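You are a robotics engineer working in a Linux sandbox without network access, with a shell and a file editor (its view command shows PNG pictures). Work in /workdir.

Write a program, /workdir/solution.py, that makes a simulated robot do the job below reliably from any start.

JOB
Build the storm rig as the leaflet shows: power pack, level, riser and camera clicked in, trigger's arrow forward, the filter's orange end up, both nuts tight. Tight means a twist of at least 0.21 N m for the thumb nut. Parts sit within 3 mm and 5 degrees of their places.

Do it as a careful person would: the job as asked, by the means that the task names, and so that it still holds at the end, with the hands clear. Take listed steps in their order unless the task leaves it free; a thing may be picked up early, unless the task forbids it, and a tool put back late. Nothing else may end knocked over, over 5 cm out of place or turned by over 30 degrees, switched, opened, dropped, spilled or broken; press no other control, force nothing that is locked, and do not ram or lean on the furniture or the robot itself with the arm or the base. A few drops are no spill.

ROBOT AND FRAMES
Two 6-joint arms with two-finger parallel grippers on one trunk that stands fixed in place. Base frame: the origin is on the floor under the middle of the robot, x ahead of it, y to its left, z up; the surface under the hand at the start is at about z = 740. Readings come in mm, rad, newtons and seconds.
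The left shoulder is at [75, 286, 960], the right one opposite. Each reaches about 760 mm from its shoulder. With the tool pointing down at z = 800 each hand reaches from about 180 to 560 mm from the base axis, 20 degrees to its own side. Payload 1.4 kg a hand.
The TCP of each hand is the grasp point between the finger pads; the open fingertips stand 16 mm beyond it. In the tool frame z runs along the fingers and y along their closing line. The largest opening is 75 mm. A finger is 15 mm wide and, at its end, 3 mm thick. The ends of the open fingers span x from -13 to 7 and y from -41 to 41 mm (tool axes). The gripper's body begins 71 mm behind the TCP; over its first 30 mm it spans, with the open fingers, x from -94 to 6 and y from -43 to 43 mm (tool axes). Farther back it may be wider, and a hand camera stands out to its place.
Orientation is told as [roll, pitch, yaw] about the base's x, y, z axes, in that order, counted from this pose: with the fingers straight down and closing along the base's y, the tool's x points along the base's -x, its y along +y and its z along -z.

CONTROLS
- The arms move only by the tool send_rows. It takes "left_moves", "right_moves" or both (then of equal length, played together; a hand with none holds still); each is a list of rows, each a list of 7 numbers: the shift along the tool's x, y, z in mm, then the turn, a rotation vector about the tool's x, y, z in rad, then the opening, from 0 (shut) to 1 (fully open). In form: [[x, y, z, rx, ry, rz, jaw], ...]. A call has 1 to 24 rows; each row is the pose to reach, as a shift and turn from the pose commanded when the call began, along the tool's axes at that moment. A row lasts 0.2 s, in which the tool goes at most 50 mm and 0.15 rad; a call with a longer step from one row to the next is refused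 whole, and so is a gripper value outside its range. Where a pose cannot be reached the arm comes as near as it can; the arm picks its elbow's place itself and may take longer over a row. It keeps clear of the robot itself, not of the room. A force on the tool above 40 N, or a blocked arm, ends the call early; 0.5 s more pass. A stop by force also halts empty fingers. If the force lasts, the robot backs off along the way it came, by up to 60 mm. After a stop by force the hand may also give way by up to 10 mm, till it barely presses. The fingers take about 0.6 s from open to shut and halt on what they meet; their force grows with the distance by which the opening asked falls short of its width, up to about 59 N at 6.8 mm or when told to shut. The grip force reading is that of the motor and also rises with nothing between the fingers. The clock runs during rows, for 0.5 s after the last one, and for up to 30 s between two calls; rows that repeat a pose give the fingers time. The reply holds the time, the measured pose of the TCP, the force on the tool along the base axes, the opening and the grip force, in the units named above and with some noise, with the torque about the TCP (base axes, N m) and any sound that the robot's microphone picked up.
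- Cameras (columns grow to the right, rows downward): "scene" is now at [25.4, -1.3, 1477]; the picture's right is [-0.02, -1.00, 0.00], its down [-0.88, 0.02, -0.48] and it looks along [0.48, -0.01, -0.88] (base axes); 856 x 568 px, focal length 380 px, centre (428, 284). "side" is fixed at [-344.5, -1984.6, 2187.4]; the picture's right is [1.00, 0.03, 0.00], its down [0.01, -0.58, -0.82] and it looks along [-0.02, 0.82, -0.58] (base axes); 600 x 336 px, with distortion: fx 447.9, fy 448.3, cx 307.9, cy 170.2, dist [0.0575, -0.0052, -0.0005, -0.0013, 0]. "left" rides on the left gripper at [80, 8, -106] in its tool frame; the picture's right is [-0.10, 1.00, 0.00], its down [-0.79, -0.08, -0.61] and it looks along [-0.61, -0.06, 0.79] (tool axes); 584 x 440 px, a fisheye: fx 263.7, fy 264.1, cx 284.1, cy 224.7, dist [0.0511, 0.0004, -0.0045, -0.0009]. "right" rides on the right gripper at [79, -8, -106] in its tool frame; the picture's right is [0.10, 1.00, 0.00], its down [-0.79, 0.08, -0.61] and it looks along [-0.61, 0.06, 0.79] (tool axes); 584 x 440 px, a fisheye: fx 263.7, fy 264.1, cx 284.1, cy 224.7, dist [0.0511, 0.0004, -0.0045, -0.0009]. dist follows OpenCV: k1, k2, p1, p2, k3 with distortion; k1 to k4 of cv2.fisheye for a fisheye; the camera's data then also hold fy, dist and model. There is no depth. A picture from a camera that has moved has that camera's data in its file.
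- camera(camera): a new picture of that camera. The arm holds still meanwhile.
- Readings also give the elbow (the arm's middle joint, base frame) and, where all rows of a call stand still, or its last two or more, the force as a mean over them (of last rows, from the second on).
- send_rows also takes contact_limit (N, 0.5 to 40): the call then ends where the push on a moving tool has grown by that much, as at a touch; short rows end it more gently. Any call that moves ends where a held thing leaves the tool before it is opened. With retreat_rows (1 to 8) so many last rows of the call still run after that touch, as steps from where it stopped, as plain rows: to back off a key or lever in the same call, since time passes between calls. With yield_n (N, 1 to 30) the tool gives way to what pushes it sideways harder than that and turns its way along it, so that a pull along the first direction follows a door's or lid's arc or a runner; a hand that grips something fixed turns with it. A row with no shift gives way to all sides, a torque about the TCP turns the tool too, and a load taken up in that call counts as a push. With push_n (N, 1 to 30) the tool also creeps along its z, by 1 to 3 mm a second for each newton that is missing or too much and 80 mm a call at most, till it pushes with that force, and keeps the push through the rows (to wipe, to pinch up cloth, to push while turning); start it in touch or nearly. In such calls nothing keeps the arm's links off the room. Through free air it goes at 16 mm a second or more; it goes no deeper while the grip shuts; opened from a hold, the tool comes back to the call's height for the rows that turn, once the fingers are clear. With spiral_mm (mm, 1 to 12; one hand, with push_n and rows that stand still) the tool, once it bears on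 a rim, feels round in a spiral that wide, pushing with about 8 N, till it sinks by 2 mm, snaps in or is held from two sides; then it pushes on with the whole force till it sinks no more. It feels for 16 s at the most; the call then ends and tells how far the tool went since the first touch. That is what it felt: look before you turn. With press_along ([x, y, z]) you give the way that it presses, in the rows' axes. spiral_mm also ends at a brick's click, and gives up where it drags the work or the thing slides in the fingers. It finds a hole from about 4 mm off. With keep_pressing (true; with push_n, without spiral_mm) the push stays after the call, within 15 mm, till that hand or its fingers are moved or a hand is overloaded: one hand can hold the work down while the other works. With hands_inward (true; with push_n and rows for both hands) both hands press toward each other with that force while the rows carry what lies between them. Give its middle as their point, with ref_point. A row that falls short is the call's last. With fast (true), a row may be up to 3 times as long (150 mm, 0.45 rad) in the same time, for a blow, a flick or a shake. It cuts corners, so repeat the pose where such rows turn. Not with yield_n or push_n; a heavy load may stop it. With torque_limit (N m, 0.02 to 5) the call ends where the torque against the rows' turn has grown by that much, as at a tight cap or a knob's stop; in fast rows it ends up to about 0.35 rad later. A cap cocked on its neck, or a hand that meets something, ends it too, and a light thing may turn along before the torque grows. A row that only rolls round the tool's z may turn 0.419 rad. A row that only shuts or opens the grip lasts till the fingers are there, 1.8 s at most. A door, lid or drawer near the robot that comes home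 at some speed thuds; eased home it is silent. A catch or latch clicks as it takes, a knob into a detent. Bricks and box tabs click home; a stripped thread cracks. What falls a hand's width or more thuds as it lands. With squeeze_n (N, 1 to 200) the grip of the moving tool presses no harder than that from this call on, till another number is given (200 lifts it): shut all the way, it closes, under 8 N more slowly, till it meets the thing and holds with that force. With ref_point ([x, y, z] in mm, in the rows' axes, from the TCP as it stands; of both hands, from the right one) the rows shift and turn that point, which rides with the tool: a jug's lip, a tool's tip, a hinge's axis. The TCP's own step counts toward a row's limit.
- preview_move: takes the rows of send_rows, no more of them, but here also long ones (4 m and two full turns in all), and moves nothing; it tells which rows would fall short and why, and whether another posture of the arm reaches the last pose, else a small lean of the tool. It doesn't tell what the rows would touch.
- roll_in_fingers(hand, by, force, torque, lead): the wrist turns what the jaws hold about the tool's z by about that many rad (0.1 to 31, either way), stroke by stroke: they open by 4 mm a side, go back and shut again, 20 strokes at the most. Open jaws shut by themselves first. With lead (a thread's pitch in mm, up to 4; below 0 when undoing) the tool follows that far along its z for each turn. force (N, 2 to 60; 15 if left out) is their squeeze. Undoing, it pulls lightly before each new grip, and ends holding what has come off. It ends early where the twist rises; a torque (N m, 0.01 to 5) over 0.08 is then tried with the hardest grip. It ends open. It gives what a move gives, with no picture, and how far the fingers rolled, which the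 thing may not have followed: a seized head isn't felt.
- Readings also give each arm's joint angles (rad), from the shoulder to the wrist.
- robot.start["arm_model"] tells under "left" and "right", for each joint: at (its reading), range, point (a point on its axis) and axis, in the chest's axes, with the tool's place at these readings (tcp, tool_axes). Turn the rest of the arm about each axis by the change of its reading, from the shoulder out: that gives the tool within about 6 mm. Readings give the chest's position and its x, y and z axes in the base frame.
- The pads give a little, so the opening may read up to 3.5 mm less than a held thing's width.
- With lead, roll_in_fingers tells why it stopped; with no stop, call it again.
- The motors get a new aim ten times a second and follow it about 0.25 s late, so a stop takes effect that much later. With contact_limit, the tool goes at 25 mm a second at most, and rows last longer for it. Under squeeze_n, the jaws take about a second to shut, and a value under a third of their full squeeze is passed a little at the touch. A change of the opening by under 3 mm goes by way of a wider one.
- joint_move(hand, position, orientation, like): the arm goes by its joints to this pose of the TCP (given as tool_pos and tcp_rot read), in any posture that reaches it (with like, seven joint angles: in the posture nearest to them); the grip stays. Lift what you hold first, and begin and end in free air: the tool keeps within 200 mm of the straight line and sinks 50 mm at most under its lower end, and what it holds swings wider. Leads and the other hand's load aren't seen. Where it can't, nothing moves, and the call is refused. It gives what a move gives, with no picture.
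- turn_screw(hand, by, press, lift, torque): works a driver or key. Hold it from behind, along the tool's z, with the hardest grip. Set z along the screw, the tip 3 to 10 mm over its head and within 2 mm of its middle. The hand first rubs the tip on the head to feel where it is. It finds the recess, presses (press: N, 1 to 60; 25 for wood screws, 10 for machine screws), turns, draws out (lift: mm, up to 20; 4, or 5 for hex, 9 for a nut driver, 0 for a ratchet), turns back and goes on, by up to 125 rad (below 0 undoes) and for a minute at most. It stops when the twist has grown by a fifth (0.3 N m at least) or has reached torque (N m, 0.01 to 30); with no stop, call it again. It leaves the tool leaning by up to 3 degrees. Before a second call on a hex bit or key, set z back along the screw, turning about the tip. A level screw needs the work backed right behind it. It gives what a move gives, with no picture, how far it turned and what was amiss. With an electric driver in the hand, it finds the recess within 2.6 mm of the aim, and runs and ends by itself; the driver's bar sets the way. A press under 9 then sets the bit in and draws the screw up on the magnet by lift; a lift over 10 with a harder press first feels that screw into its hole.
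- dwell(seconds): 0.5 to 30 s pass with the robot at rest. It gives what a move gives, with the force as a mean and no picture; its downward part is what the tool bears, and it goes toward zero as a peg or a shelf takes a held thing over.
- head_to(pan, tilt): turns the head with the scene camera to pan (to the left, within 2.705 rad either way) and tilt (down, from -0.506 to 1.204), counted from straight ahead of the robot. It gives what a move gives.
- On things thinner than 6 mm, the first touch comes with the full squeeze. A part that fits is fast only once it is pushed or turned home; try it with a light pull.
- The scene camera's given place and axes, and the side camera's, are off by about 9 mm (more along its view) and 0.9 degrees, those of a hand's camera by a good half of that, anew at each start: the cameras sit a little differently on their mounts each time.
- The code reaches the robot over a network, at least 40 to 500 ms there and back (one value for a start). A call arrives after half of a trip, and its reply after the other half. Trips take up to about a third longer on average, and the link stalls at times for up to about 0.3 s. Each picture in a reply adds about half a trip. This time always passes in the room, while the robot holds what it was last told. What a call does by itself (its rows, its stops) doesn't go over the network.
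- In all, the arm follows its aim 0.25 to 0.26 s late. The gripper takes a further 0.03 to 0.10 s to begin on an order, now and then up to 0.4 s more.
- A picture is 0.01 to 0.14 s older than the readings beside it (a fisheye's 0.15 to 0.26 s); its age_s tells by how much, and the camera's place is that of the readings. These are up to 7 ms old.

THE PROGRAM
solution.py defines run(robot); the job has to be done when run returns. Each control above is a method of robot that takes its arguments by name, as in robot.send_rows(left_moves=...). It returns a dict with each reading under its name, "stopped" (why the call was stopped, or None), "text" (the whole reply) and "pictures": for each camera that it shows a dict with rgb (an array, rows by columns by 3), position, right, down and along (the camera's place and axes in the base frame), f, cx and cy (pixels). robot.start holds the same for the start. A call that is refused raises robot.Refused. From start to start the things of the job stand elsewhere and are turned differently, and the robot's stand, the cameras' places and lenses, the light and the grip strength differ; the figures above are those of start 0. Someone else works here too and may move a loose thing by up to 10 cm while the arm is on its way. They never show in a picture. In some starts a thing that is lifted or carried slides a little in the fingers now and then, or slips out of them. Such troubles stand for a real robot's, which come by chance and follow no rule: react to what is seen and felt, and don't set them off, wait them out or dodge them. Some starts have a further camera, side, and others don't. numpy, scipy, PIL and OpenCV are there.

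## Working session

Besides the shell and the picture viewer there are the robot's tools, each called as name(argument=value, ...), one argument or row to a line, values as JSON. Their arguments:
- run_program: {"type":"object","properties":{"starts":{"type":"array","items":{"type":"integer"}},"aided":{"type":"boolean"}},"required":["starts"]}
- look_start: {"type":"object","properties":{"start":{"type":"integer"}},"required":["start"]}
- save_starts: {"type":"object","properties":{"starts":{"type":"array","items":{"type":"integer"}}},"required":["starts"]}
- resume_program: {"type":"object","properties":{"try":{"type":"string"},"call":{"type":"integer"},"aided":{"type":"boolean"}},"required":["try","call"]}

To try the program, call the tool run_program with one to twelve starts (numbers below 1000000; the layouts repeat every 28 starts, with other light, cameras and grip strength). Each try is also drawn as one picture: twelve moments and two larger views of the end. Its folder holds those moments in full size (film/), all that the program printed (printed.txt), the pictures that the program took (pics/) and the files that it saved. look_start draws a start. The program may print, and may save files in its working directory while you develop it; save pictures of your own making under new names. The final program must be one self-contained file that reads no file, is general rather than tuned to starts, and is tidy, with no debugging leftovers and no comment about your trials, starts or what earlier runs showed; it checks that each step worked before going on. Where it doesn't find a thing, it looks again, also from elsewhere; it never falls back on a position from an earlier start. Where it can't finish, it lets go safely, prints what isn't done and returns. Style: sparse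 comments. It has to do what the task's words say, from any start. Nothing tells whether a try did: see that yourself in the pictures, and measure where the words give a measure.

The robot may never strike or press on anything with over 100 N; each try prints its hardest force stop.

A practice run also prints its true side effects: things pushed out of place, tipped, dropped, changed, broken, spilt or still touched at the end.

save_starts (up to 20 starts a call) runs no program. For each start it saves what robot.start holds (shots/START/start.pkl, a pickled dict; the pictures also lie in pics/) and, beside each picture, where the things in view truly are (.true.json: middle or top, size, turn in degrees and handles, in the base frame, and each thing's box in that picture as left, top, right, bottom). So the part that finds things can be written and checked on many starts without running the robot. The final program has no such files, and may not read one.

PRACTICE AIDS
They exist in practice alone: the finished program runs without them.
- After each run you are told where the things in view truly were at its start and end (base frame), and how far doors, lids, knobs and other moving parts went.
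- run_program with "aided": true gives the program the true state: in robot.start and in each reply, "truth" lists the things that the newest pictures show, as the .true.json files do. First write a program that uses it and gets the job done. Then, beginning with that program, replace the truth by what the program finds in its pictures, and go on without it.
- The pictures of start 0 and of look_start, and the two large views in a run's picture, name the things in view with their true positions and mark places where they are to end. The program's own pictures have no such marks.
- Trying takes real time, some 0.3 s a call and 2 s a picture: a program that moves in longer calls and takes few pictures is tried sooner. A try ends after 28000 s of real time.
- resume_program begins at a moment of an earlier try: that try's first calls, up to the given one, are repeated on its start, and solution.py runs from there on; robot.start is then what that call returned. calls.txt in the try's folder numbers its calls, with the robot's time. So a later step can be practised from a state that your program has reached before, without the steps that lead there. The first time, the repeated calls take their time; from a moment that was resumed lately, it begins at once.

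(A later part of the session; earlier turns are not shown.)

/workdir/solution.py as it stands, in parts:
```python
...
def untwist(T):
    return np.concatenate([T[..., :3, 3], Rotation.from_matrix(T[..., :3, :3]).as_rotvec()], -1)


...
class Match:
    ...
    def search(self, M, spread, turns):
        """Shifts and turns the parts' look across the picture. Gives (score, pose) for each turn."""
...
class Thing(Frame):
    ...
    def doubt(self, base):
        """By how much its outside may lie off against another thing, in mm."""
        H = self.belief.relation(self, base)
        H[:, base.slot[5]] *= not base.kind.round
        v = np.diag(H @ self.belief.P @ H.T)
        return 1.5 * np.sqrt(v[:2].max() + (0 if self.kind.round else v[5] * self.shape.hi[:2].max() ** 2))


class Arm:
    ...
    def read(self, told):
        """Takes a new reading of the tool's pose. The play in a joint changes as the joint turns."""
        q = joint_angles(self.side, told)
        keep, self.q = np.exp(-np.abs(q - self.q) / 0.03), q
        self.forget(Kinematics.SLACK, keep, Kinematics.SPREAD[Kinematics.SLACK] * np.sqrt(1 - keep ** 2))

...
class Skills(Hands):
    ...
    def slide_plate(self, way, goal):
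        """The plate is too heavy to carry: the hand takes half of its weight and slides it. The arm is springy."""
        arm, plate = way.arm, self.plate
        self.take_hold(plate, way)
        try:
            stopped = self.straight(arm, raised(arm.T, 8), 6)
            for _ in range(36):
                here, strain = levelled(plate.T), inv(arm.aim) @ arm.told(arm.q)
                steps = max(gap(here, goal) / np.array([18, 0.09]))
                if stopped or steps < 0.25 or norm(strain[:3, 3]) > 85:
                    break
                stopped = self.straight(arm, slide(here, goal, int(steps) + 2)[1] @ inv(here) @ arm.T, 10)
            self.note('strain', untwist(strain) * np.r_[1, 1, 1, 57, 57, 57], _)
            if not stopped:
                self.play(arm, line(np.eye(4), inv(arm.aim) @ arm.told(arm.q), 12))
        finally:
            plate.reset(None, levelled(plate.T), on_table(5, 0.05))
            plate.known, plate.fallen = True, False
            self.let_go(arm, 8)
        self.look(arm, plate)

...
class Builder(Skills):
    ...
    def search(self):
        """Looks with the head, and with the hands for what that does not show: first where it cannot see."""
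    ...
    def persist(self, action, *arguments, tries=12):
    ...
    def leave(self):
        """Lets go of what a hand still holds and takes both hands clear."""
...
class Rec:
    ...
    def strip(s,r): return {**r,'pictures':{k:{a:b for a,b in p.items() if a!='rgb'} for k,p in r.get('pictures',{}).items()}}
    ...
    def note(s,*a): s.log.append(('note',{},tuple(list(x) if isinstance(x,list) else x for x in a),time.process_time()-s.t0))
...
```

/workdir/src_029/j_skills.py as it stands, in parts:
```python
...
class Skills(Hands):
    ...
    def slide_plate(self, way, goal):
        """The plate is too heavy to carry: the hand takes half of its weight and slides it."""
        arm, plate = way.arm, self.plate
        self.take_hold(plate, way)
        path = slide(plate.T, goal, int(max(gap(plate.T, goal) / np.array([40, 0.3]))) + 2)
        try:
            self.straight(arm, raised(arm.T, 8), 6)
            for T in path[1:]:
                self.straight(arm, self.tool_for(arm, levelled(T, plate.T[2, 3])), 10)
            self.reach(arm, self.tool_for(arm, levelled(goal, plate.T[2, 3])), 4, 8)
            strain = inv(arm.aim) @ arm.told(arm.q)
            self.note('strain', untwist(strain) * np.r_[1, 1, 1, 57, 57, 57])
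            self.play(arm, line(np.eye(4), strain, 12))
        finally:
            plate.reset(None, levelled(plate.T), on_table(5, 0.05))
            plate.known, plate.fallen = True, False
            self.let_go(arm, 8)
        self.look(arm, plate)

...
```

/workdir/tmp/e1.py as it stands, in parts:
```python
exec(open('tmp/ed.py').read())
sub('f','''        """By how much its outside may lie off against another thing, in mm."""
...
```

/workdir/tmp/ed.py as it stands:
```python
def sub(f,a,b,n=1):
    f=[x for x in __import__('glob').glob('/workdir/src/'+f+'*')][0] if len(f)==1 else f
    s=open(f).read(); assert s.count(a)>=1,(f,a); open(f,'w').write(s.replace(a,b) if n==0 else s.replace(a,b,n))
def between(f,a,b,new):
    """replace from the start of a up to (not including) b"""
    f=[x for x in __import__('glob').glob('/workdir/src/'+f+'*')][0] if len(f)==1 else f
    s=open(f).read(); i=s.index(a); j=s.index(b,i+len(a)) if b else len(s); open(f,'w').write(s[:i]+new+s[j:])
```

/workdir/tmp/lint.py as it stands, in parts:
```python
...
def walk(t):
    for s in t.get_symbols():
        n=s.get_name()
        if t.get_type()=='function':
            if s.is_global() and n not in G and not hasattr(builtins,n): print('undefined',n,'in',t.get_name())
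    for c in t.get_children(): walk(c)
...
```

```bash
cd /workdir && cat mkres.py; cat mk.py; cat tmp/x_main.py; cat tmp/x_drag.py; cat rec.py
```

```text
"""python mkres.py RUN CALL devfile : state saved right after CALL (a mark or a picture follows) is embedded as STATE"""
import sys,glob,pickle,base64
run,call=sys.argv[1],int(sys.argv[2]); n=-1; best=None
L=pickle.load(open(glob.glob(f'runs/{run}')[-1]+'/calls.pkl','rb'))
n=L[0][2].get('offset',0)-1
for name,kw,r,t in L:
    if name!='note' and 'refused' not in r: n+=1
    if name=='note' and r[0] in('state','mark') and n==call and best is None: best=r[-1]
assert best
s=''.join(open(f).read() for f in sorted(glob.glob('src/*.py'))).rstrip()+'\n'+open('rec.py').read()
s+=f"STATE={base64.b64encode(best)!r}\ndef resumed(R):\n    R.n={call}; R.log[0][2]['offset']={call}; E=thaw(base64.b64decode(STATE),R); return E\n"
open('solution.py','w').write(s+open(sys.argv[3]).read())
"""python mk.py [devfile] -> solution.py = src + recorder + devfile; without devfile: the final file (notes stripped)"""
import sys,glob
s=''.join(open(f).read() for f in sorted(glob.glob('src/*.py'))).rstrip()+'\n'
if len(sys.argv)>1:
    s+=open('rec.py').read()+open(sys.argv[1]).read()
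else:
    s=''.join(l for l in s.splitlines(True) if not (l.strip().startswith('self.note(') or l.rstrip().endswith('# dev')))
open('solution.py','w').write(s)
def main(R): _run(R)
def tr(R,tag):
    R.note('TRUTH',tag,[t['centre'] for t in R.last.get('truth',[]) if t['name']=='round weight'])
_drag0=Skills.drag
def _drag(s,part,way,shift):
    s.picture(); tr(s.robot,'before')
    try: _drag0(s,part,way,shift)
    finally: tr(s.robot,'after')
Skills.drag=_drag
def main(R):
    E=Builder(R); E.swing_clear(); E.persist(E.tour); E.persist(E.place_plate)
    try:
        for step in (2,3): E.persist(E.do_step,step)
    finally: E.leave()
    R.note('END')


import sys, pickle, time, traceback, base64, zlib, io
np.set_printoptions(precision=1,suppress=True,linewidth=200)
class Rec:
    def __init__(s,robot): s.r=robot; s.start=robot.start; s.Refused=robot.Refused; s.log=[('start',{},s.strip(robot.start),0)]; s.t0=time.process_time(); s.last=robot.start; s.n=0
    def strip(s,r): return {**r,'pictures':{k:{a:b for a,b in p.items() if a!='rgb'} for k,p in r.get('pictures',{}).items()}}
    def __getattr__(s,name):
        def f(**kw):
            try: r=getattr(s.r,name)(**kw)
            except s.Refused as e: s.log.append((name,kw,{'refused':str(e)},time.process_time()-s.t0)); raise
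            s.n+=1; s.log.append((name,kw,s.strip(r),time.process_time()-s.t0)); s.last={**s.last,**r}; return r
        return f
    def note(s,*a): s.log.append(('note',{},tuple(list(x) if isinstance(x,list) else x for x in a),time.process_time()-s.t0))
_run=run
def run(robot):
    R=Rec(robot); globals()['print']=lambda *a:R.note('PRINT',*a)
    try: main(R)
    except Exception: R.note('CRASH',traceback.format_exc()[-900:] if not isinstance(sys.exc_info()[1],Setback) else sys.exc_info()[1].args)
    finally:
        del globals()['print']; pickle.dump(R.log,open('calls.pkl','wb'))
        print('cpu %.0f calls %d'%(time.process_time()-R.t0,R.n),[str(l[2])[:200] for l in R.log if l[0]=='note' and l[2][0] not in('mark','state')][-1:])
KINDS={k.name:k for k in (PLATE,LEVEL,PACK,WEIGHT,RISER,CAMERA,TRIGGER,HOLDER,DARK_FILTER,TALL_FILTER,POST,ROOF,NUT)}
ALLK={**KINDS,**{k.name:k for k in (FILTER_STAND,POST_STAND,LEAFLET)}}
class _P(pickle.Pickler):
    def persistent_id(s,o):
        if isinstance(o,Kind): return 'K'+o.name
        if isinstance(o,Shape): return 'S'+[n for n,k in ALLK.items() if k.shape is o][0]
        if type(o).__name__ in('Rec','Still','Mock'): return 'R'
        if isinstance(o,type) and o.__name__ in ('Seat','Builder','Belief','Arm','Frame','Thing','Kinematics','Grip','Way'): return 'C'+o.__name__
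def freeze(E):
    f=io.BytesIO(); _P(f).dump(E); return zlib.compress(f.getvalue())
def thaw(b,R=None):
    u=pickle.Unpickler.__new__(_U); u.__init__(io.BytesIO(zlib.decompress(b))); u.R=R; E=u.load()
    if isinstance(E,Builder) and getattr(E,'placed',None) is None: E.placed=E.plate.T
    if isinstance(E,Builder) and not hasattr(E,'tries'): E.tries=Counter()
    return E
class _U(pickle.Unpickler):
    def persistent_load(s,p): return s.R if p=='R' else ALLK[p[1:]] if p[0]=='K' else ALLK[p[1:]].shape if p[0]=='S' else globals()[p[1:]]
Arm.aim=np.eye(4); Thing.front=0.; Thing.fallen=False; Thing.misses=0; Thing.haunts=[]; Arm.failures=0; Arm.sure=True
def _short(t): return t.kind.name.split()[-1][:4] if isinstance(t,Thing) else 'F'
if not hasattr(Eyes,'note'):
    Eyes.note=lambda s,*a: s.robot.note(*a) if hasattr(s.robot,'note') else None
    _fit0,_track0,_look0,_find0,_pic0=Eyes.fit,Eyes.track,Eyes.look,Eyes.find,Eyes.picture
    TR=[]
    def _fit(s,m,M,S,turns=None):
        f=_fit0(s,m,M,S,turns); sh=untwist(inv(M)@f.M); s.lastfit=f'{f.merit:.2f}/{sh@np.linalg.solve(S,sh):.0f}'; return f
    def _track(s,v,t,*a,**k):
        s.lastfit=''; x=_track0(s,v,t,*a,**k)
        if s.lastfit: TR.append({True:'',False:'!',None:'?'}[x]+_short(t)+s.lastfit)
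        return x
    def _find(s,v,t,*a,**k):
        T=t.T; was=t.known; x=_find0(s,v,t,*a,**k)
        if x and was: TR.append(f'FOUND {_short(t)} {norm(T[:3,3]-t.T[:3,3]):.0f}mm {np.degrees(gap(T,t.T)[1]):.0f}deg')
        elif not was: TR.append(('+' if x else '-')+_short(t))
        return x
    def _pic(s,arm=None):
        if isinstance(s.robot,Rec): s.note('state',freeze(s))
        return _pic0(s,arm)
    def _wrap(f,tag):
        def g(s,*a,**k):
            TR.clear(); x=f(s,*a,**k); s.note(tag,' '.join(TR)); return x
        return g
    Eyes.fit,Eyes.track,Eyes.find,Eyes.picture=_fit,_track,_find,_pic
    Eyes.look,Eyes.survey=_wrap(Eyes.look,'look'),_wrap(Eyes.survey,'survey')
    _do0=Builder.do_step
    def _do(s,step):
        if isinstance(s.robot,Rec): s.note('mark',step,s.robot.n,freeze(s))
        return _do0(s,step)
    Builder.do_step=_do
    Skills.see_held=_wrap(Skills.see_held,'held')
def from_truth(E,truth,sd=6):
    T={}
    for t in truth: T.setdefault(t['name'],[]).append(t)
    for th in E.things:
        k=th.kind
        if k in IN_STANDS:
            ms=[t for kk,_ in IN_STANDS[k] for t in T.get(kk.name,[])]
            if ms: th.reset(None,standing(*np.mean([m['centre'][:2] for m in ms],0),-PI/2),on_table(sd,.05)); th.known=True
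        elif th.parent is None and T.get(k.name):
            t=T[k.name].pop(); th.reset(None,standing(*t['centre'][:2],np.radians(t['yaw']))@pose(-k.shape.middle*(1,1,0)),on_table(sd,.05)); th.known=True
Eyes.catch=None; Eyes.sprung=False
Arm.borne=False
EX=np.eye(3)[0]
def _measure(self,H,miss,noise):
    S,N=H@self.P@H.T,np.diag(np.square(noise)); self.correct(H,S+N,miss,0*N)
Belief.measure=_measure
```

```bash
cd /workdir && cat src/c_parts.py
```

```text
# ---------------------------------------------------------------- the kit

# Colours of level faces against the table's, and how bright upright faces are against level ones.
BLACK, SHINY_BLACK, HOLE = (0.26, 0.26, 0.26, 0.62), (0.3, 0.26, 0.18, 0.6), (0.13, 0.12, 0.12, 1)
GREY, SCREEN, SLATE = (0.5, 0.51, 0.53, 0.62), (0.5, 0.52, 0.52, 0.62), (0.55, 0.64, 0.7, 0.7)
SILVER, BRASSY, STEEL = (0.88, 0.87, 0.85, 0.77), (1.0, 0.9, 0.6, 0.7), (0.72, 0.71, 0.71, 1)
WHITE, PAPER, CLEAR = (1.1, 1.09, 1.05, 0.85), (1.25, 1.22, 1.18, 1), (0.85, 0.82, 0.78, 1)
YELLOW, ORANGE, AMBER = (1.13, 0.91, 0.3, 0.65), (1.25, 0.66, 0.34, 0.56), (0.66, 0.3, 0.14, 1)
RED, DARK_RED, LIME = (1.0, 0.36, 0.33, 0.6), (0.29, 0.05, 0.04, 1), (1.1, 1.22, 0.48, 0.7)
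GREEN, BLUE, MIRROR = (0.46, 0.82, 0.55, 0.6), (0.35, 0.54, 0.79, 0.61), (0.88, 0.88, 0.88, 0.93)
ALONG_Y, ALONG_X = (0, PI), (PI / 2, -PI / 2)
ENDS, SIDES, FLAT = [(0, 0), (0, 180)], [(0, 90), (180, 90), (90, 90), (-90, 90)], [(90, 90)]
TILTS = np.radians([-25, -12, 0, 10, 20, 30, 38, 44, 50, 60, 70, 80])


@dataclass(eq=False)
class Grip:
    """The tool's pose in a part's frame. Only a fine grip serves to put the part into its seat.

    The fingers close on the part turned by `skew`, which it loses as it settles between the pads.
    """
    T: np.ndarray
    width: float
    fine: bool
    cost: float
    skew: tuple = (0, 0, 0)

    def closing(self):
        return replace(self, T=self.T @ pose(8 * EZ) @ twist((0, 0, 0, *self.skew)) @ pose(-8 * EZ), skew=(0, 0, 0))


def grip(point, closings, width, cost=0.0, tilts=TILTS):
    """Ways to take a part with the fingertips at `point`. A cost of 3 or more means: for shifting it only."""
    closing, tilt = grid(closings, tilts).T
    T = pose(point) @ spin(2, closing) @ spin(0, PI) @ spin(2, PI) @ spin(1, -tilt) @ pose((0, 0, -8))
    return [Grip(t, width, cost < 3, cost + a * a * (1 if a > 0 else 3)) for t, a in zip(T, tilt)]


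def shows_foot(grip):
    x, _, z = inv(grip.T)[:3, 3] - (80, 0, -106)
    return x < 0.04 * z


class Kind:
    """A sort of thing. Its grips are given but for its symmetry.

    turns: how many turns about z leave it the same (0: round); entry: where it begins to enter its seat;
    lift: how high it comes free; drop: how far over its seat the fingers have to leave it;
    top: where fingertips can press it home; clicks: whether it has to click in;
    falls: how it can lie after a fall, in degrees as for Shape.lying.
    """

    def __init__(self, name, solids, turns=1, grips=(), entry=0.0, lift=10.0, drop=0.0, mass=0.05, top=None,
                 clicks=False, falls=()):
        self.name, self.shape, self.mass, self.top, self.clicks = name, Shape(solids), mass, top, clicks
        self.rests = [self.shape.lying(*np.radians(fall)) for fall in falls]
        self.grips = [replace(g, cost=g.cost + 2 * (not shows_foot(g))) for g in grips]
        self.lift, self.drop = lift, drop
        self.entry = entry * EZ if np.isscalar(entry) else np.array(entry, float)
        self.round, self.period = not turns, 2 * PI / (turns or 24)
        self.twins = spin(2, np.arange(turns or 24) * self.period)


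def plate_solids():
    solids = [box(YELLOW, 250, 170, (4, 9)), rod(SHINY_BLACK, 26, (88, -64), (9, 16), bore=18.7)]
    for s in (-1, 1):
        solids += frame(SHINY_BLACK, (97 * s, -20), (17, 17), (23.6, 23.6), (9, 41))
        solids.append(rod(BRASSY, 8, (92 * s, 52), (9, 34.5), fillet=1.3))
    return (solids + frame(SHINY_BLACK, (0, 58), (73, 41), (77.4, 44.8), (9, 21.8))
            + frame(SHINY_BLACK, (0, -8), (37.4, 47.4), (44.8, 54.8), (9, 22.7)))


def camera_solids():
    return [box(BLACK, 123, (10, 51.5), (8.8, 62.4), 2), box(SILVER, 123, (10, 51.5), (62.4, 78), 1.5),
            rod(BLACK, 58.8, (0, 42), (-50, 8), 1), rod(SILVER, 58.8, (0, 42), (8, 10), 1),
            box(BLACK, 70, (-52, -50), (8, 78)), box(BLACK, (-61.1, -37.9), (-5.7, 14), (11.7, 62.8), 5),
            rod(BLACK, 20, (39.9, 31.8), (78, 83.5)), rod(BLACK, 18, (-32, 33.7), (78, 83.5)),
            rod(RED, 8.8, (-51, 21.7), (78, 81)), box(SILVER, 38, (11, 50.5), (78, 90), top=(30, (18.8, 51.5))),
            box(SILVER, (6, 12), (22.8, 46.6), (90, 96.8)), box(SILVER, (-12, -6), (22.8, 46.6), (90, 96.8)),
            box(SCREEN, (-42.3, 35.2), (50.5, 51.8), (13.9, 58.3)), box(BLACK, 21.8, (48.5, 52), (70.1, 85.7)),
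            box(BLACK, 36.5, (-9.7, 44), (0, 8))]


def holder_solids():
    solids = [box(GREY, 84, (3.6, 11.5), (77, 83)), box(PAPER, 24.2, (5, 10.2), (82, 83.1)),
              box(GREY, 82, (-11.4, 3.2), (0, 3.3))]
    for s in (-1, 1):
        solids.append(box(GREY, (38.4 * s, 42 * s), (-11.4, 11.5), (0, 82)))
        solids += [box(GREY, (x * s, 42 * s), y, (0, 82))
                   for x, y in ((31.1, (8.8, 11.5)), (32.1, (3.6, 6.2)), (32.1, (-5.6, 0.4)), (32.1, (-11.4, -8.6)))]
    return solids


ARROW = [[(-0.05, -15, z), (0.05, -15, z), (6.1, -4.9, z), (-6.1, -4.9, z)] for z in (29, 30.1)]
POST_SOLIDS = [box(STEEL, 16, 16, (0, 186)), rod(SILVER, 8, (0, 0), (186, 204), fillet=1)]

PLATE = Kind('ground plate', plate_solids(), 1,
             grip((0, -8, 20), ALONG_X, 44.8, 3) + grip((0, -8, 20), ALONG_Y, 54.8, 3), lift=0, mass=1.1)
LEVEL = Kind('bubble level', [rod(MIRROR, 25, (0, 0), (7, 18.8), fillet=1), rod(MIRROR, 17.5, (0, 0), (0, 7)),
                              rod(LIME, 21, (0, 0), (18, 18.9))], 0,
             grip((0, 0, 19), [0], 25), entry=7, top=(0, 0, 19), clicks=True, falls=[*ENDS, (0, 62), (0, 90)])
PACK = Kind('power pack', [box(BLACK, 70.6, 38.4, (1.5, 40), 2), box(BLACK, 71, 39, (0, 1.5)),
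                           box(GREEN, 66.6, (-14.3, -8.2), (39, 40.1))], 1,
            grip((0, 0, 30), ALONG_Y, 38.4) + [g for s in (-1, 1) for g in grip((22 * s, 0, 32), ALONG_Y, 38.4, 3)]
            + grip((0, 0, 32), ALONG_X, 70.6, 4),
            entry=13, mass=0.2, top=(0, 0, 40), clicks=True, falls=ENDS + SIDES)
WEIGHT = Kind('round weight', [rod(GREY, 50, (0, 0), (0, 16), fillet=1, bore=10.5),
                               rod(HOLE, 10.5, (0, 0), (0, 15))], 0,
              grip((0, 0, 11.5), [0], 50) + grip((-4, 0, 14), [0], 50, 3, TILTS[4:9]), entry=25.5, drop=1.5,
              mass=0.25, top=(0, 0, 16), falls=[(0, 0), (0, 90)])
RISER = Kind('camera riser', [box(BLUE, 36.3, 46.3, (0, 39.7)), box(BLUE, 48.1, 66, (39.7, 45)),
                              *frame(BLUE, (0, 0), (38.1, 56.3), (48.1, 66), (45, 52)),
                              box(RED, (23, 28), 28, (40.4, 48.5), 0.8)], 1,
             grip((0, 0, 46), ALONG_Y, 66) + [g for s in (-1, 1) for g in grip((14 * s, 0, 47), ALONG_Y, 66, 3)
                                              + grip((0, 26 * s, 47), [-s * PI / 2], 48.1, 3)],
             entry=13.7, top=(0, 0, 45), clicks=True, falls=[*ENDS, (0, 76), (180, 81), (90, 76), (-90, 76)])
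CAMERA = Kind('silver camera', camera_solids(), 1,
              grip((32, 30.7, 66), ALONG_Y, 41.5) + grip((40, 30.7, 64), ALONG_Y, 41.5, 0.5)
              + grip((0, -20, 44), ALONG_X, 58.8, 3) + grip((-28, 30.7, 73), ALONG_Y, 41.5, 3.5), entry=7,
              mass=0.5, top=(0, 30, 96.8), clicks=True,
              falls=[(0, 0), *SIDES, (-90, 166), (-23, 90), (-150, 90)])
TRIGGER = Kind('lightning trigger', [box(ORANGE, 34, (-19.7, 22.5), (6, 30), 2.5), prism(BLACK, *ARROW),
                                     rod(BLACK, 13, (0, 18), (-22.4, -19), 1), box(BLACK, 18, (-7.5, 10.5), (0, 2)),
                                     box(BLACK, 10, (-5, 8), (2, 6))], 1,
               grip((0, 1.4, 20), ALONG_X, 34) + grip((0, 0, 21), ALONG_Y, 45, 3), entry=(0, 22, 0),
               top=(0, -3, 30), falls=[*ENDS, *SIDES, (0, 37), (180, 37)])
HOLDER = Kind('filter holder', holder_solids(), 1,
              grip((0, 7.5, 82), ALONG_Y, 8) + [g for s in (-1, 1) for g in grip((38 * s, 0, 66), ALONG_Y, 23, 3)
                                                + grip((36.6 * s, 0, 62), ALONG_X, 11, 3.5)], entry=75,
              top=(0, 7.5, 83), falls=ENDS + SIDES)
DARK_FILTER = Kind('square dark filter', [box(BLACK, 75, 2, (0, 75))], 2,
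                   [g for x in (0, -20, 20) for g in grip((x, 0, 71), [0], 2, abs(x) / 20)], entry=79.7, lift=24,
                   drop=22, falls=FLAT)
TALL_FILTER = Kind('tall graduated filter',
                   [box(colour, 75, 2, z) for colour, z in
                    zip(np.linspace(CLEAR, AMBER, 6), itertools.pairwise((0, 42, 47, 52, 57, 63, 100)))], 2,
                   [g for x in (0, -20, 20) for g in grip((x, 0, 94), [0], 2, abs(x) / 20)], entry=79.7, lift=24,
                   top=(0, 0, 100), falls=FLAT)
FILTERS = DARK_FILTER, TALL_FILTER
POST = Kind('roof post', POST_SOLIDS, 4,
            [g for z in (172, 140, 110) for g in grip((0, 0, z), [0], 16, (172 - z) / 200)]
            + grip((-4, 0, 140), [0], 16, 1.5, TILTS[8:]),
            entry=32, lift=34, top=(0, 0, 204), falls=FLAT)
RACKED = *FILTERS, POST
ROOF = Kind('rain roof', [box(SLATE, 230, 160, (0, 3)), box(BLACK, 69, 13.6, (3, 24), 1.5)]
            + [rod(SILVER, 8.5, (97 * s, 0), (2.5, 3.1)) for s in (-1, 1)], 2,
            grip((0, 0, 15), [0], 13.6) + grip((0, 0, 16), [PI / 2], 69, 2), entry=18, lift=22, falls=ENDS)
NUT = Kind('thumb nut', [rod(RED, 30, (0, 0), (4.5, 14), fillet=0.7, bore=8.4), rod(RED, 16, (0, 0), (0, 4.5)),
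                         rod(DARK_RED, 8.4, (0, 0), (4.5, 13.7))], 0,
           grip((0, 0, 11), [0], 30, 0, [0]) + grip((0, 0, 11.5), [0], 30, 3), entry=15, drop=6,
           falls=[*ENDS, (0, 90)])
FILTER_STAND = Kind('filter stand', [box(WHITE, 111, 64, (0, 5))]
                    + [box(WHITE, 82.8, (17 * s, 24 * s), (5, 21)) for s in (-1, 1)], 2)
POST_STAND = Kind('post stand', [box(WHITE, 115, 37, (0, 5))]
                  + [box(WHITE, (22.6 * s, 47.4 * s), 24.8, (5, 30)) for s in (-1, 1)], 2)
LEAFLET = Kind('leaflet', [prism(PAPER, *[[(x, y + d, z) for x, d in ((-210, 0), (210, 0), (210, 3), (-210, 3))]
                                          for y, z in ((0, 0), (148, 257))])])
SHELF = Shape([box(GREY, (-200, 159), 860, (793, 856))], 50)

# The leaflet's order: part, the step that it sits on (None: the plate), and its place there.
STEPS = [(LEVEL, None, (88, -64, 9)), (PACK, None, (0, 58, 9)),
         (WEIGHT, None, (-92, 52, 9)), (WEIGHT, None, (92, 52, 9)),
         (RISER, None, (0, -8, 9)), (CAMERA, 4, (0, -17.2, 45)), (TRIGGER, 5, (0, 34, 92)),
         (HOLDER, 5, (0, -58.2, 3)), (DARK_FILTER, 7, (0, 1.9, 3.3)), (TALL_FILTER, 7, (0, -7.1, 3.3)),
         (POST, None, (97, -20, 9)), (POST, None, (-97, -20, 9)), (ROOF, None, (0, -20, 195)),
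         (NUT, 12, (97, 0, 3)), (NUT, 12, (-97, 0, 3))]
```

```bash
cd /workdir
cat > tmp/x_res194.py <<'EOF'
def main(R):
    E=resumed(R)
    try:
        E.persist(E.do_step,4)
    finally: E.leave()
    R.note('END')
EOF
python mkres.py 041_start194 263 tmp/x_res194.py && python -c "import ast;ast.parse(open('solution.py').read())" && sed -n 260,268p runs/041_start194/calls.txt | cut -c1-150
```

```text
260 590.3 s send_rows
261 592.0 s send_rows
262 595.2 s send_rows
263 598.3 s send_rows
264 598.6 s camera
265 599.3 s camera
266 611.4 s send_rows
267 614.5 s send_rows
268 614.7 s camera
```

resume_program(
  try="041_start194",
  call=263,
  aided=true,
)

```text
start 194: the program ran to its end; ended at 953 s after 119 calls; force stops 0; side effects: none; picture: runs/042_start194/film.png
truly, at the start (base frame, mm): ground plate middle [517.0, -157.0, 760.0], turned -87.0 degrees; lightning trigger middle [377.0, -445.0, 755.0], turned -172.0 degrees; filter holder middle [592.0, -645.0, 781.0], turned -134.0 degrees; square dark filter middle [514.0, -530.0, 782.0], turned -90.0 degrees; tall graduated filter middle [555.0, -530.0, 795.0], turned -90.0 degrees; round weight middle [710.0, 161.0, 748.0], turned 112.0 degrees; round weight middle [443.0, 40.0, 748.0], turned 129.0 degrees; roof post middle [605.0, 270.0, 847.0], turned -90.0 degrees; roof post middle [605.0, 200.0, 847.0], turned -90.0 degrees; rain roof middle [441.0, 216.0, 752.0], turned 28.0 degrees; camera riser middle [737.0, -513.0, 766.0], turned -23.0 degrees; power pack middle [370.0, -327.0, 760.0], turned -76.0 degrees; bubble level middle [340.0, 20.0, 750.0], turned 4.0 degrees; silver camera middle [548.0, -400.0, 788.0], turned -86.0 degrees; thumb nut middle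 [658.0, -51.0, 747.0], turned 44.0 degrees; thumb nut middle [361.0, -188.0, 747.0], turned 115.0 degrees
truly, at the end (base frame, mm): ground plate middle [387.0, -147.0, 760.0], turned -89.0 degrees; lightning trigger middle [377.0, -445.0, 755.0], turned -172.0 degrees; filter holder middle [592.0, -645.0, 781.0], turned -134.0 degrees; square dark filter middle [514.0, -530.0, 782.0], turned -90.0 degrees; tall graduated filter middle [554.0, -530.0, 795.0], turned -90.0 degrees; round weight middle [441.0, -237.0, 757.0], turned -88.0 degrees; round weight middle [437.0, -53.0, 757.0], turned 11.0 degrees; roof post middle [605.0, 270.0, 847.0], turned -90.0 degrees; roof post middle [605.0, 200.0, 847.0], turned -90.0 degrees; rain roof middle [441.0, 216.0, 752.0], turned 28.0 degrees; camera riser middle [379.0, -149.0, 775.0], turned -89.0 degrees; power pack middle [445.0, -146.0, 769.0], turned -89.0 degrees; bubble level middle [325.0, -236.0, 759.0], turned -9.0 degrees; silver camera middle [576.0, -189.0, 788.0], turned 80.0 degrees; thumb nut middle [658.0, -51.0, 747.0], turned 44.0 degrees; thumb nut middle [389.0, -645.0, 747.0], turned -36.0 degrees
cpu 131 calls 382 ["('END',)"]
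```

```bash
cd /workdir; python tmp/sd.py '042_*' 1 | cut -c1-900; python show.py 042_start194 1 | cut -c1-170 | head -90
```

```text
== 042_start194 263!no camera riser is in sight. drag-riser 284!camera riser has not moved as expected. riserr44[7] 291!camera riser does not stand as expected. riserr56[14] >0 riserr0[1]
== 042_start194
263 trace 
263 PRINT Setback: no camera riser is in sight.
264 survey plat0.81/0 roof0.99/4 leaf0.90/15 nut0.88/2 nut0.89/0 trig0.88/1 came0.82/0 hold0.86/1
268 look stan0.84/2 came0.76/1 filt0.91/1
268 guesses [716.2 -491.3 765. ] [(0.74, [721.0, -493.0, 764.0], 0), (0.74, [721.0, -493.0, 765.0], 0), (0.52, [723.0, -488.0, 764.0], 2)]
268 decide camera riser [(0.23, 3), (0.61, 0), (0.62, 0), (0.66, 0), (0.63, 1), (0.67, 0)]
268 drag camera riser [-49.5 7.1 0. ] 0.9
271 look rise0.64/2 hold0.73/1
275 look rise0.63/1 hold0.72/0
277 r 7 {'contact_limit': 4} [722.8 -501.1 815.8] F [5. -2. -1.] w 0.0 stopped in row 5 (right hand): touch
278 skid [0. 0. 0.]
284 look !stan0.37/1 !rise0.18/13 hold0.84/0 filt0.78/0 filt0.64/3
284 trace 
284 PRINT Setback: the camera riser has not moved as expected.
288 survey plat0.82/0 roof0.99/4 leaf0.90/15 !rise0.42/7 nut0.89/2 nut0.89/0 trig0.88/1 came0.82/0 hold0.86/1
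288 step 4 camera riser right 44.0 6.7 True
291 look stan0.60/17 !rise0.20/3 hold0.50/0 filt0.87/2 filt0.80/6
291 trace 
291 PRINT Setback: the camera riser does not stand as expected.
294 survey plat0.81/0 roof0.99/4 leaf0.90/15 nut0.89/2 nut0.89/0 trig0.89/1 came0.82/0 hold0.87/1 -rise -rise
296 look came0.74/1 stan0.75/2 hold0.80/2 filt0.96/3 filt0.92/9
299 look roof0.97/1 stan0.86/1 post0.96/0 post0.97/0
301 look stan0.60/1 hold0.69/1 filt0.70/2 filt0.74/12
303 look plat0.69/1 roof0.97/3 came0.80/2
305 look stan0.81/2 hold0.87/1 filt0.95/0 filt0.94/6
307 look plat0.73/3 came0.89/2 stan0.80/1 trig0.88/2 filt0.96/1 filt0.75/3
309 look came0.74/1 stan0.68/2 hold0.72/1 filt0.86/1 filt0.93/6
311 look plat0.60/2 came0.70/2 nut0.92/3
313 look stan0.62/4 hold0.84/1 filt0.93/1 filt0.91/8
316 look roof0.93/1 stan0.74/7 post0.80/4 post0.74/2
318 look roof0.98/1 plat0.69/1 came0.76/3 stan0.78/1 post0.91/0
322 look stan0.80/2 hold0.84/1 nut0.92/3 filt0.98/2
324 look plat0.72/1 roof0.95/2 came0.81/2
326 look came0.86/2 stan0.66/5 hold0.79/1 filt0.87/2 filt0.92/7
329 look stan0.71/10 came0.87/3 hold0.74/3 filt0.92/1 filt0.90/6
329 guesses [682.6 -481. 761.6] [(0.64, [687.0, -485.0, 763.0], 83), (0.61, [687.0, -485.0, 759.0], 80), (0.4, [682.0, -484.0, 759.0], 173)]
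331 look stan0.63/12 hold0.58/1 rise0.64/0 filt0.63/5
333 turned about camera riser -0.5
333 look stan0.58/18 hold0.52/5 rise0.58/5 filt0.61/12 rise0.67/0
333 decide camera riser [(0.02, 3), (0.57, 83), (0.69, 81), (0.57, 83), (0.66, 76), (0.22, 172), (0.38, 180), (0.57, 83), (0.69, 81), (0.41, 66), (0.65, 76), (0.06, 11), 
333 step 4 camera riser right 56.0 14.5 True
335 look ?stan0.37/5 rise0.75/3 !filt0.35/11
339 look ?stan0.41/9 rise0.56/2 filt0.50/18
346 down 0
349 look plat0.69/6 hold0.68/1 filt0.63/5
349 held rise0.83/5
351 r 6 {'contact_limit': 5} [487.6 -396.7 799.9] F [-2. 2. 0.] w 66.0 stopped in row 4 (right hand): touch
354 look plat0.71/5 stan0.74/6 rise0.70/0 hold0.76/1 ?trig0.43/10 filt0.77/4
354 step 4 camera riser right 0.0 0.9 False
357 look plat0.74/3 came0.81/11 stan0.67/2 rise0.82/1 trig0.72/4 filt0.84/0 filt0.90/2
359 look plat0.71/2 stan0.65/6 came0.87/4 rise0.79/2 trig0.73/4 filt0.85/1 filt0.88/2
367 look plat0.59/1 came0.81/1
367 held rise0.57/1
370 look plat0.60/1 came0.82/1 nut0.88/0
370 held rise0.54/0
372 look plat0.57/3 came0.81/2 nut0.84/0
372 held rise0.53/0
372 aimed [-0.8 0.5 17.2]
376 r 9 {'contact_limit': 6} [376.3 -137.3 802.9] F [-4. -2. -2.] w 65.7 heard: snap stopped in row 8 (right hand): touch
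376 lowered [-0.6 -0. 0.1]
377 look plat0.60/1 came0.78/1 nut0.65/1
377 held rise0.59/0
377 seen [-0.6 0.2 0.1]
380 look plat0.66/1 came0.82/0 rise0.79/0
380 left [-0. 0. 0.3] snap True
382 END
```

```bash
cd /workdir; python tmp/lint.py | cut -c1-160 | tail -20; python mk.py tmp/x_main.py; cat tmp/mo2.sh; timeout 500 bash tmp/mo2.sh 26 3 2>&1 | tail -8 | cut -c1-400
```

```text
undefined traceback in persist
arity passed.add((a, b))
unused: []
long lines: 4 164
cd /workdir; bash tmp/mo.sh "$@" | sed -E 's/(lev|pac|wei|ris|cam|tri|hol|fil|pos|roo|nut):[lr][0-9]+ //g' | cut -c1-220
26  (517,-157,-87)->(391,-140,-87)~nut ~nut wei:l50[12]> ~came ris:r60> hol:r51[11]> pos:l50[6] <4.2> nut:r44[9]> <1.4> | 305c 2613r 133p 36s
3  (440,-218,-84)->(383,0,-75)~roof ~roof ~nut pac:r20[9]> DRAGweig tri:r38[12]> <4.2> nut:r0> <4.2> | 316c 2735r 133p 42s
```

```bash
cd /workdir && cat src/a_geo.py src/e_arm.py
```

```text
"""Builds the storm rig with two arms, guided by the head camera and the hand cameras.

Lengths are in mm, angles in rad, poses are 4x4 matrices.
"""
import contextlib
import itertools
import re
from collections import Counter, namedtuple
from dataclasses import dataclass, replace
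from functools import lru_cache

import cv2
import numpy as np
from scipy.linalg import block_diag
from scipy.sparse.csgraph import dijkstra
from scipy.spatial.distance import cdist
from scipy.spatial.transform import Rotation

TABLE = 740.0
EY, EZ = np.eye(3)[1:]
PI = np.pi


class Setback(Exception):
    """A step did not go as planned; the scene has to be looked at anew."""


class NoWay(Setback):
    """An arm finds no free way; it has not moved."""


# ---------------------------------------------------------------- geometry

def norm(v):
    return np.linalg.norm(v, axis=-1)


def unit(v):
    return v / (norm(v)[..., None] + 1e-12)


def pose(p=(0, 0, 0), R=np.eye(3)):
    T = np.zeros(np.broadcast_shapes(np.shape(p)[:-1], np.shape(R)[:-2]) + (4, 4))
    T[..., :3, :3], T[..., :3, 3], T[..., 3, 3] = R, p, 1
    return T


def spin(axis, angle):
    i, j = (axis + 1) % 3, (axis + 2) % 3
    T = np.tile(np.eye(4), np.shape(angle) + (1, 1))
    T[..., i, i] = T[..., j, j] = np.cos(angle)
    T[..., j, i], T[..., i, j] = np.sin(angle), -np.sin(angle)
    return T


def inv(T):
    R = np.swapaxes(T[..., :3, :3], -1, -2)
    return pose(-(R @ T[..., :3, 3:])[..., 0], R)


def apply(T, X):
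    X = np.asarray(X, float)
    return X @ np.swapaxes(T[..., :3, :3], -1, -2) + (T[..., :3, 3] if X.ndim == 1 else T[..., None, :3, 3])


def twist(v):
    v = np.asarray(v, float)
    return pose(v[..., :3], Rotation.from_rotvec(v[..., 3:].copy()).as_matrix())


def untwist(T):
    return np.concatenate([T[..., :3, 3], Rotation.from_matrix(T[..., :3, :3]).as_rotvec()], -1)


def adjoint(T):
    R = T[:3, :3]
    return np.block([[R, np.cross(T[:3, 3], R.T).T], [np.zeros((3, 3)), R]])


def raised(T, height):
    return pose(np.multiply.outer(height, EZ)) @ T


def backed(T, distance):
    return T @ pose(np.multiply.outer(distance, -EZ))


def standing(x, y, yaw, z=TABLE):
    return pose(np.stack(np.broadcast_arrays(x, y, z), -1)) @ spin(2, yaw)


def yaw_of(T):
    return np.arctan2(T[..., 1, 0] - T[..., 0, 1], T[..., 0, 0] + T[..., 1, 1])


def levelled(T, z=TABLE):
    return standing(T[0, 3], T[1, 3], yaw_of(T), z)


def lean_of(T):
    return np.arccos(np.clip(T[..., 2, 2], -1, 1))


def wrap(a, period=2 * PI):
    return (a + period / 2) % period - period / 2


def gap(A, B):
    v = untwist(inv(A) @ B)
    return norm(v[..., :3]), norm(v[..., 3:])


def line(A, B, steps):
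    return A @ twist(np.outer(np.arange(1, steps + 1) / steps, untwist(inv(A) @ B)))


def grid(*axes):
    return np.stack(np.meshgrid(*axes, indexing='ij'), -1).reshape(-1, len(axes))


# ---------------------------------------------------------------- arm model

LIMITS = np.array([[-2.583, 3.019], [-1.536, 2.059], [0.45, 3.054], [-1.536, 1.536], [0.15, 2.99], [-2.059, 2.059]])
UPPER_ARM, FOREARM, ELBOW_BEND, WRIST = 264.0, np.hypot(60, 245), np.arctan2(60, 245), 74.0
FLANGE = pose((44, 0, 166.4))
TOOL_DOWN = pose(R=np.diag([-1.0, 1, -1]))
FULL_OPENING = 75.0
# Sections of a finger: z, back x, front x, thickness.
FINGER = np.array([(16, -5.3, 4.5, 2.9), (2, -17.8, 4.7, 5.2), (-14, -28.2, 5.6, 7.8), (-34, -41.1, 5.0, 16.9),
                   (-52, -57.1, 5.4, 23.9), (-62, -95, 7, 25), (-76, -95, 7, 25)])


def link_frames(side, q):
    """Frames of the upper arm, forearm, wrist and tool for joint angles (..., 6)."""
    q = np.moveaxis(q, -1, 0)
    upper = pose((60, -300 * side, 960)) @ spin(2, side * q[0]) @ pose((20, 0, 0)) @ spin(1, q[1])
    fore = upper @ pose((0, 0, UPPER_ARM)) @ spin(1, q[2])
    wrist = fore @ pose((-60, 0, 245)) @ spin(1, q[3]) @ pose((0, 0, WRIST))
    tool = wrist @ spin(0, side * q[4]) @ spin(1, q[5]) @ spin(0, -side * PI / 2) @ FLANGE
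    return upper, fore, wrist, tool


def joint_angles(side, T):
    hand = T @ inv(FLANGE) @ spin(0, side * PI / 2)
    x, y, z = np.moveaxis(hand[..., :3, 3] - (60, -300 * side, 960), -1, 0)
    heading = np.arctan2(y, x)
    M = spin(2, -heading) @ hand
    pitch = np.arctan2(side * M[..., 0, 1], side * M[..., 2, 1]) % (2 * PI)
    r, z = np.hypot(x, y) - 20 - WRIST * np.sin(pitch), z - WRIST * np.cos(pitch)
    elbow = np.arccos(np.clip((r * r + z * z - UPPER_ARM ** 2 - FOREARM ** 2) / (2 * UPPER_ARM * FOREARM), -1, 1))
    shoulder = np.arctan2(r, z) - np.arctan2(FOREARM * np.sin(elbow), UPPER_ARM + FOREARM * np.cos(elbow))
    swing, roll = np.arccos(np.clip(M[..., 1, 1], -1, 1)), np.arctan2(side * M[..., 1, 0], -side * M[..., 1, 2])
    elbow = elbow + ELBOW_BEND
    return np.stack([side * heading, shoulder, elbow, pitch - shoulder - elbow, swing, roll], -1)


def joint_room(q):
    return np.minimum(q - LIMITS[:, 0], LIMITS[:, 1] - q).min(-1)


def levers(q):
    """How far the hand's weight acts from each joint, in units of 300 mm."""
    pitch = q[..., 1:4].sum(-1)
    wrist = (WRIST + 76 * np.sin(q[..., 4])) * np.sin(pitch)
    elbow = wrist + FOREARM * np.sin(q[..., 1] + q[..., 2] - ELBOW_BEND)
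    roll = -76 * np.cos(q[..., 4]) * np.cos(pitch)
    return np.stack([0 * roll, elbow + UPPER_ARM * np.sin(q[..., 1]), elbow, wrist, roll, 0 * roll], -1) / 300


class Kinematics:
    """The true pose of a tool for its joint readings."""
    OFFSET, SAG, BASE, TIP, SLACK, LOAD = (slice(k, k + 6) for k in range(0, 36, 6))
    MEAN = np.r_[np.zeros(6), 0, 0, 0.02, 0.03, 0.01, 0, np.zeros(6), 2.4, 0, -2.9, np.zeros(15)]
    SPREAD = np.r_[0.01, 0.01, 0.015, 0.035, 0.03, 0.04, 0, 0.01, 0.01, 0.015, 0.02, 0,
                   9, 4, 4, 0.008, 0.008, 0.003, 2, 1.5, 2, 0.005, 0.005, 0.005, np.full(6, 0.002), np.zeros(6)]

    def __init__(self, side, values):
        self.side, self.values = side, values
        root = pose((60, -300 * side, 960))
        self.base, self.tip = root @ twist(values[..., self.BASE]) @ inv(root), twist(values[..., self.TIP])

    def bend(self, q):
        v = self.values
        return v[..., self.OFFSET] + v[..., self.SLACK] + (v[..., self.SAG] + v[..., self.LOAD]) * levers(q)

    def frames(self, q):
        *links, tool = (self.base @ T for T in link_frames(self.side, q + self.bend(q)))
        return *links, tool @ self.tip

    def joints(self, T):
        true = joint_angles(self.side, inv(self.base) @ T @ inv(self.tip))
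        return true - self.bend(true - self.bend(true - self.bend(true)))


def finger_shape(side, sections):
    rings = [[(b, 0, z), (f, 0, z), (f, side * t, z), (b, side * 0.6 * t, z)][::side] for z, b, f, t in sections]
    return Shape([prism(BLACK, low, high) for high, low in zip(rings, rings[1:])])


FINGER_TIPS = {side: finger_shape(side, FINGER[:5]) for side in (-1, 1)}
FINGER_ROOTS = {side: finger_shape(side, np.array([(-49, -58, 8, 25), (-76, -95, 10, 28)])) for side in (-1, 1)}
GRIPPER_BODY = Shape([box(BLACK, (-95, 10), 92, (-125, -62))], 20)


def fingers(shapes, opening):
    return [(shape, pose((0, side * opening / 2, 0))) for side, shape in shapes.items()]


def finger_balls():
    balls = []
    for z in (14.5, 9, 2, -6, -15, -26, -39, -53, -68):
        back, front, thick = (np.interp(-z, -FINGER[:, 0], FINGER[:, k]) for k in (1, 2, 3))
        r, back = thick / 2, back - 3
        balls += [(x, r, z, r) for x in np.linspace(back + r, front + 1 - r, int((front - back) / (7 + r)) + 2)]
    return np.array(balls)


FINGER_BALLS = finger_balls()
# Balls (x, y, z, radius) that fill each link, in the link's frame.
HAND_BALLS = np.array([(x, y, -82, 16) for x in (-80, -55, -30, -7) for y in (-31, 0, 31)]
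                      + [(-44, 0, z, 33) for z in (-105, -135, -166)]
                      + [(-82, 0, -108, 18), (5, 0, -120, 16), (30, 0, -120, 16), (55, 0, -120, 18), (88, 0, -118, 26)])
WRIST_BALLS = np.array([(-72, 0, 0, 42), (-35, 0, -25, 35), (0, 0, -74, 45)])
FOREARM_BALLS = np.array([(0, 0, 0, 55), (-50, 0, 10, 58), (-50, 0, 55, 55), (-55, 0, 100, 50), (-60, 0, 145, 46),
                          (-60, 0, 190, 44)])
UPPER_BALLS = np.array([(0, 0, z, 45) for z in range(-90, 220, 50)])


def hand_balls(opening):
    finger = FINGER_BALLS + (0, opening / 2, 0, 0)
    return np.vstack([finger, finger * (1, -1, 1, 1), HAND_BALLS])


def segment_distance(X, a, b):
    """From points (n, m, 3) to the segments from a to b, each (3) or (n, 3)."""
    a, d = np.asarray(a, float)[..., None, :], (np.asarray(b, float) - a)[..., None, :]
    s = np.clip(((X - a) * d).sum(-1) / (d * d).sum(-1), 0, 1)
    return norm(X - a - s[..., None] * d)
```

```bash
cd /workdir && python - <<'EOF'
exec(open('tmp/ed.py').read())
sub('j',"""            self.note('strain', untwist(strain) * np.r_[1, 1, 1, 57, 57, 57], _)
""","""            self.note('strain', untwist(strain) * np.r_[1, 1, 1, 57, 57, 57])
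""")
EOF
python mk.py && cp -r src src_043 && python - <<'EOF'
import ast,re,collections
s=open('solution.py').read(); t=ast.parse(s)
print(len(s.splitlines()),'lines; long:',[i for i,l in enumerate(s.splitlines(),1) if len(l)>120])
print([l for l in s.splitlines() if re.search(r'\bnote\b|traceback|open\(|pickle|truth|start \d|trial|TODO|debug',l)])
# unused locals
for f in ast.walk(t):
    if isinstance(f,ast.FunctionDef):
        st=collections.Counter(n.id for n in ast.walk(f) if isinstance(n,ast.Name) and isinstance(n.ctx,ast.Store))
        ld={n.id for n in ast.walk(f) if isinstance(n,ast.Name) and isinstance(n.ctx,ast.Load)}
        u=[k for k in st if k not in ld and k!='_']
        a=[x.arg for x in f.args.args if x.arg not in ld and x.arg!='self']
        if u or a: print(f.name,u,a)
# unused globals / attributes
names=collections.Counter(re.findall(r'[A-Za-z_]\w*',s))
print([k for k,v in names.items() if v==1 and (k.isupper() or re.search(r'def '+k+r'\b|self\.'+k+r'\b',s))])
print([ (i,l.strip()) for i,l in enumerate(s.splitlines(),1) if l.strip().startswith('#') and not l.strip().startswith('# --')])
EOF
python -c "import solution; print('ok')"; which pyflakes flake8 2>/dev/null
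```

```text
3135 lines; long: []
[]
['INTER_LINEAR', 'BORDER_REPLICATE', 'MORPH_GRADIENT']
[(324, "# Colours of level faces against the table's, and how bright upright faces are against level ones."), (481, "# The leaflet's order: part, the step that it sits on (None: the plate), and its place there."), (803, '# Sections of a finger: z, back x, front x, thickness.'), (894, "# Balls (x, y, z, radius) that fill each link, in the link's frame."), (1066, '# What it costs to set a part down and take it anew, and to pass it from hand to hand.'), (1410, '# The hands come at the part each from its own side.'), (1521, "# A nearly straight arm reckons forces that aren't there, and stops."), (1660, '# What gives a thing away: a colour, the heights at which it shows, and the width of that patch.'), (1835, '# When most things seem to have moved, it is the arm that stands off its reading.'), (2495, '# A weight follows only by its hole, and the fingertips skid off that as they press.'), (2575, '# That a long part has slid hardly shows.'), (2714, '# A picture or a plan that leaves nothing to go by counts as a setback too.')]
ok
```

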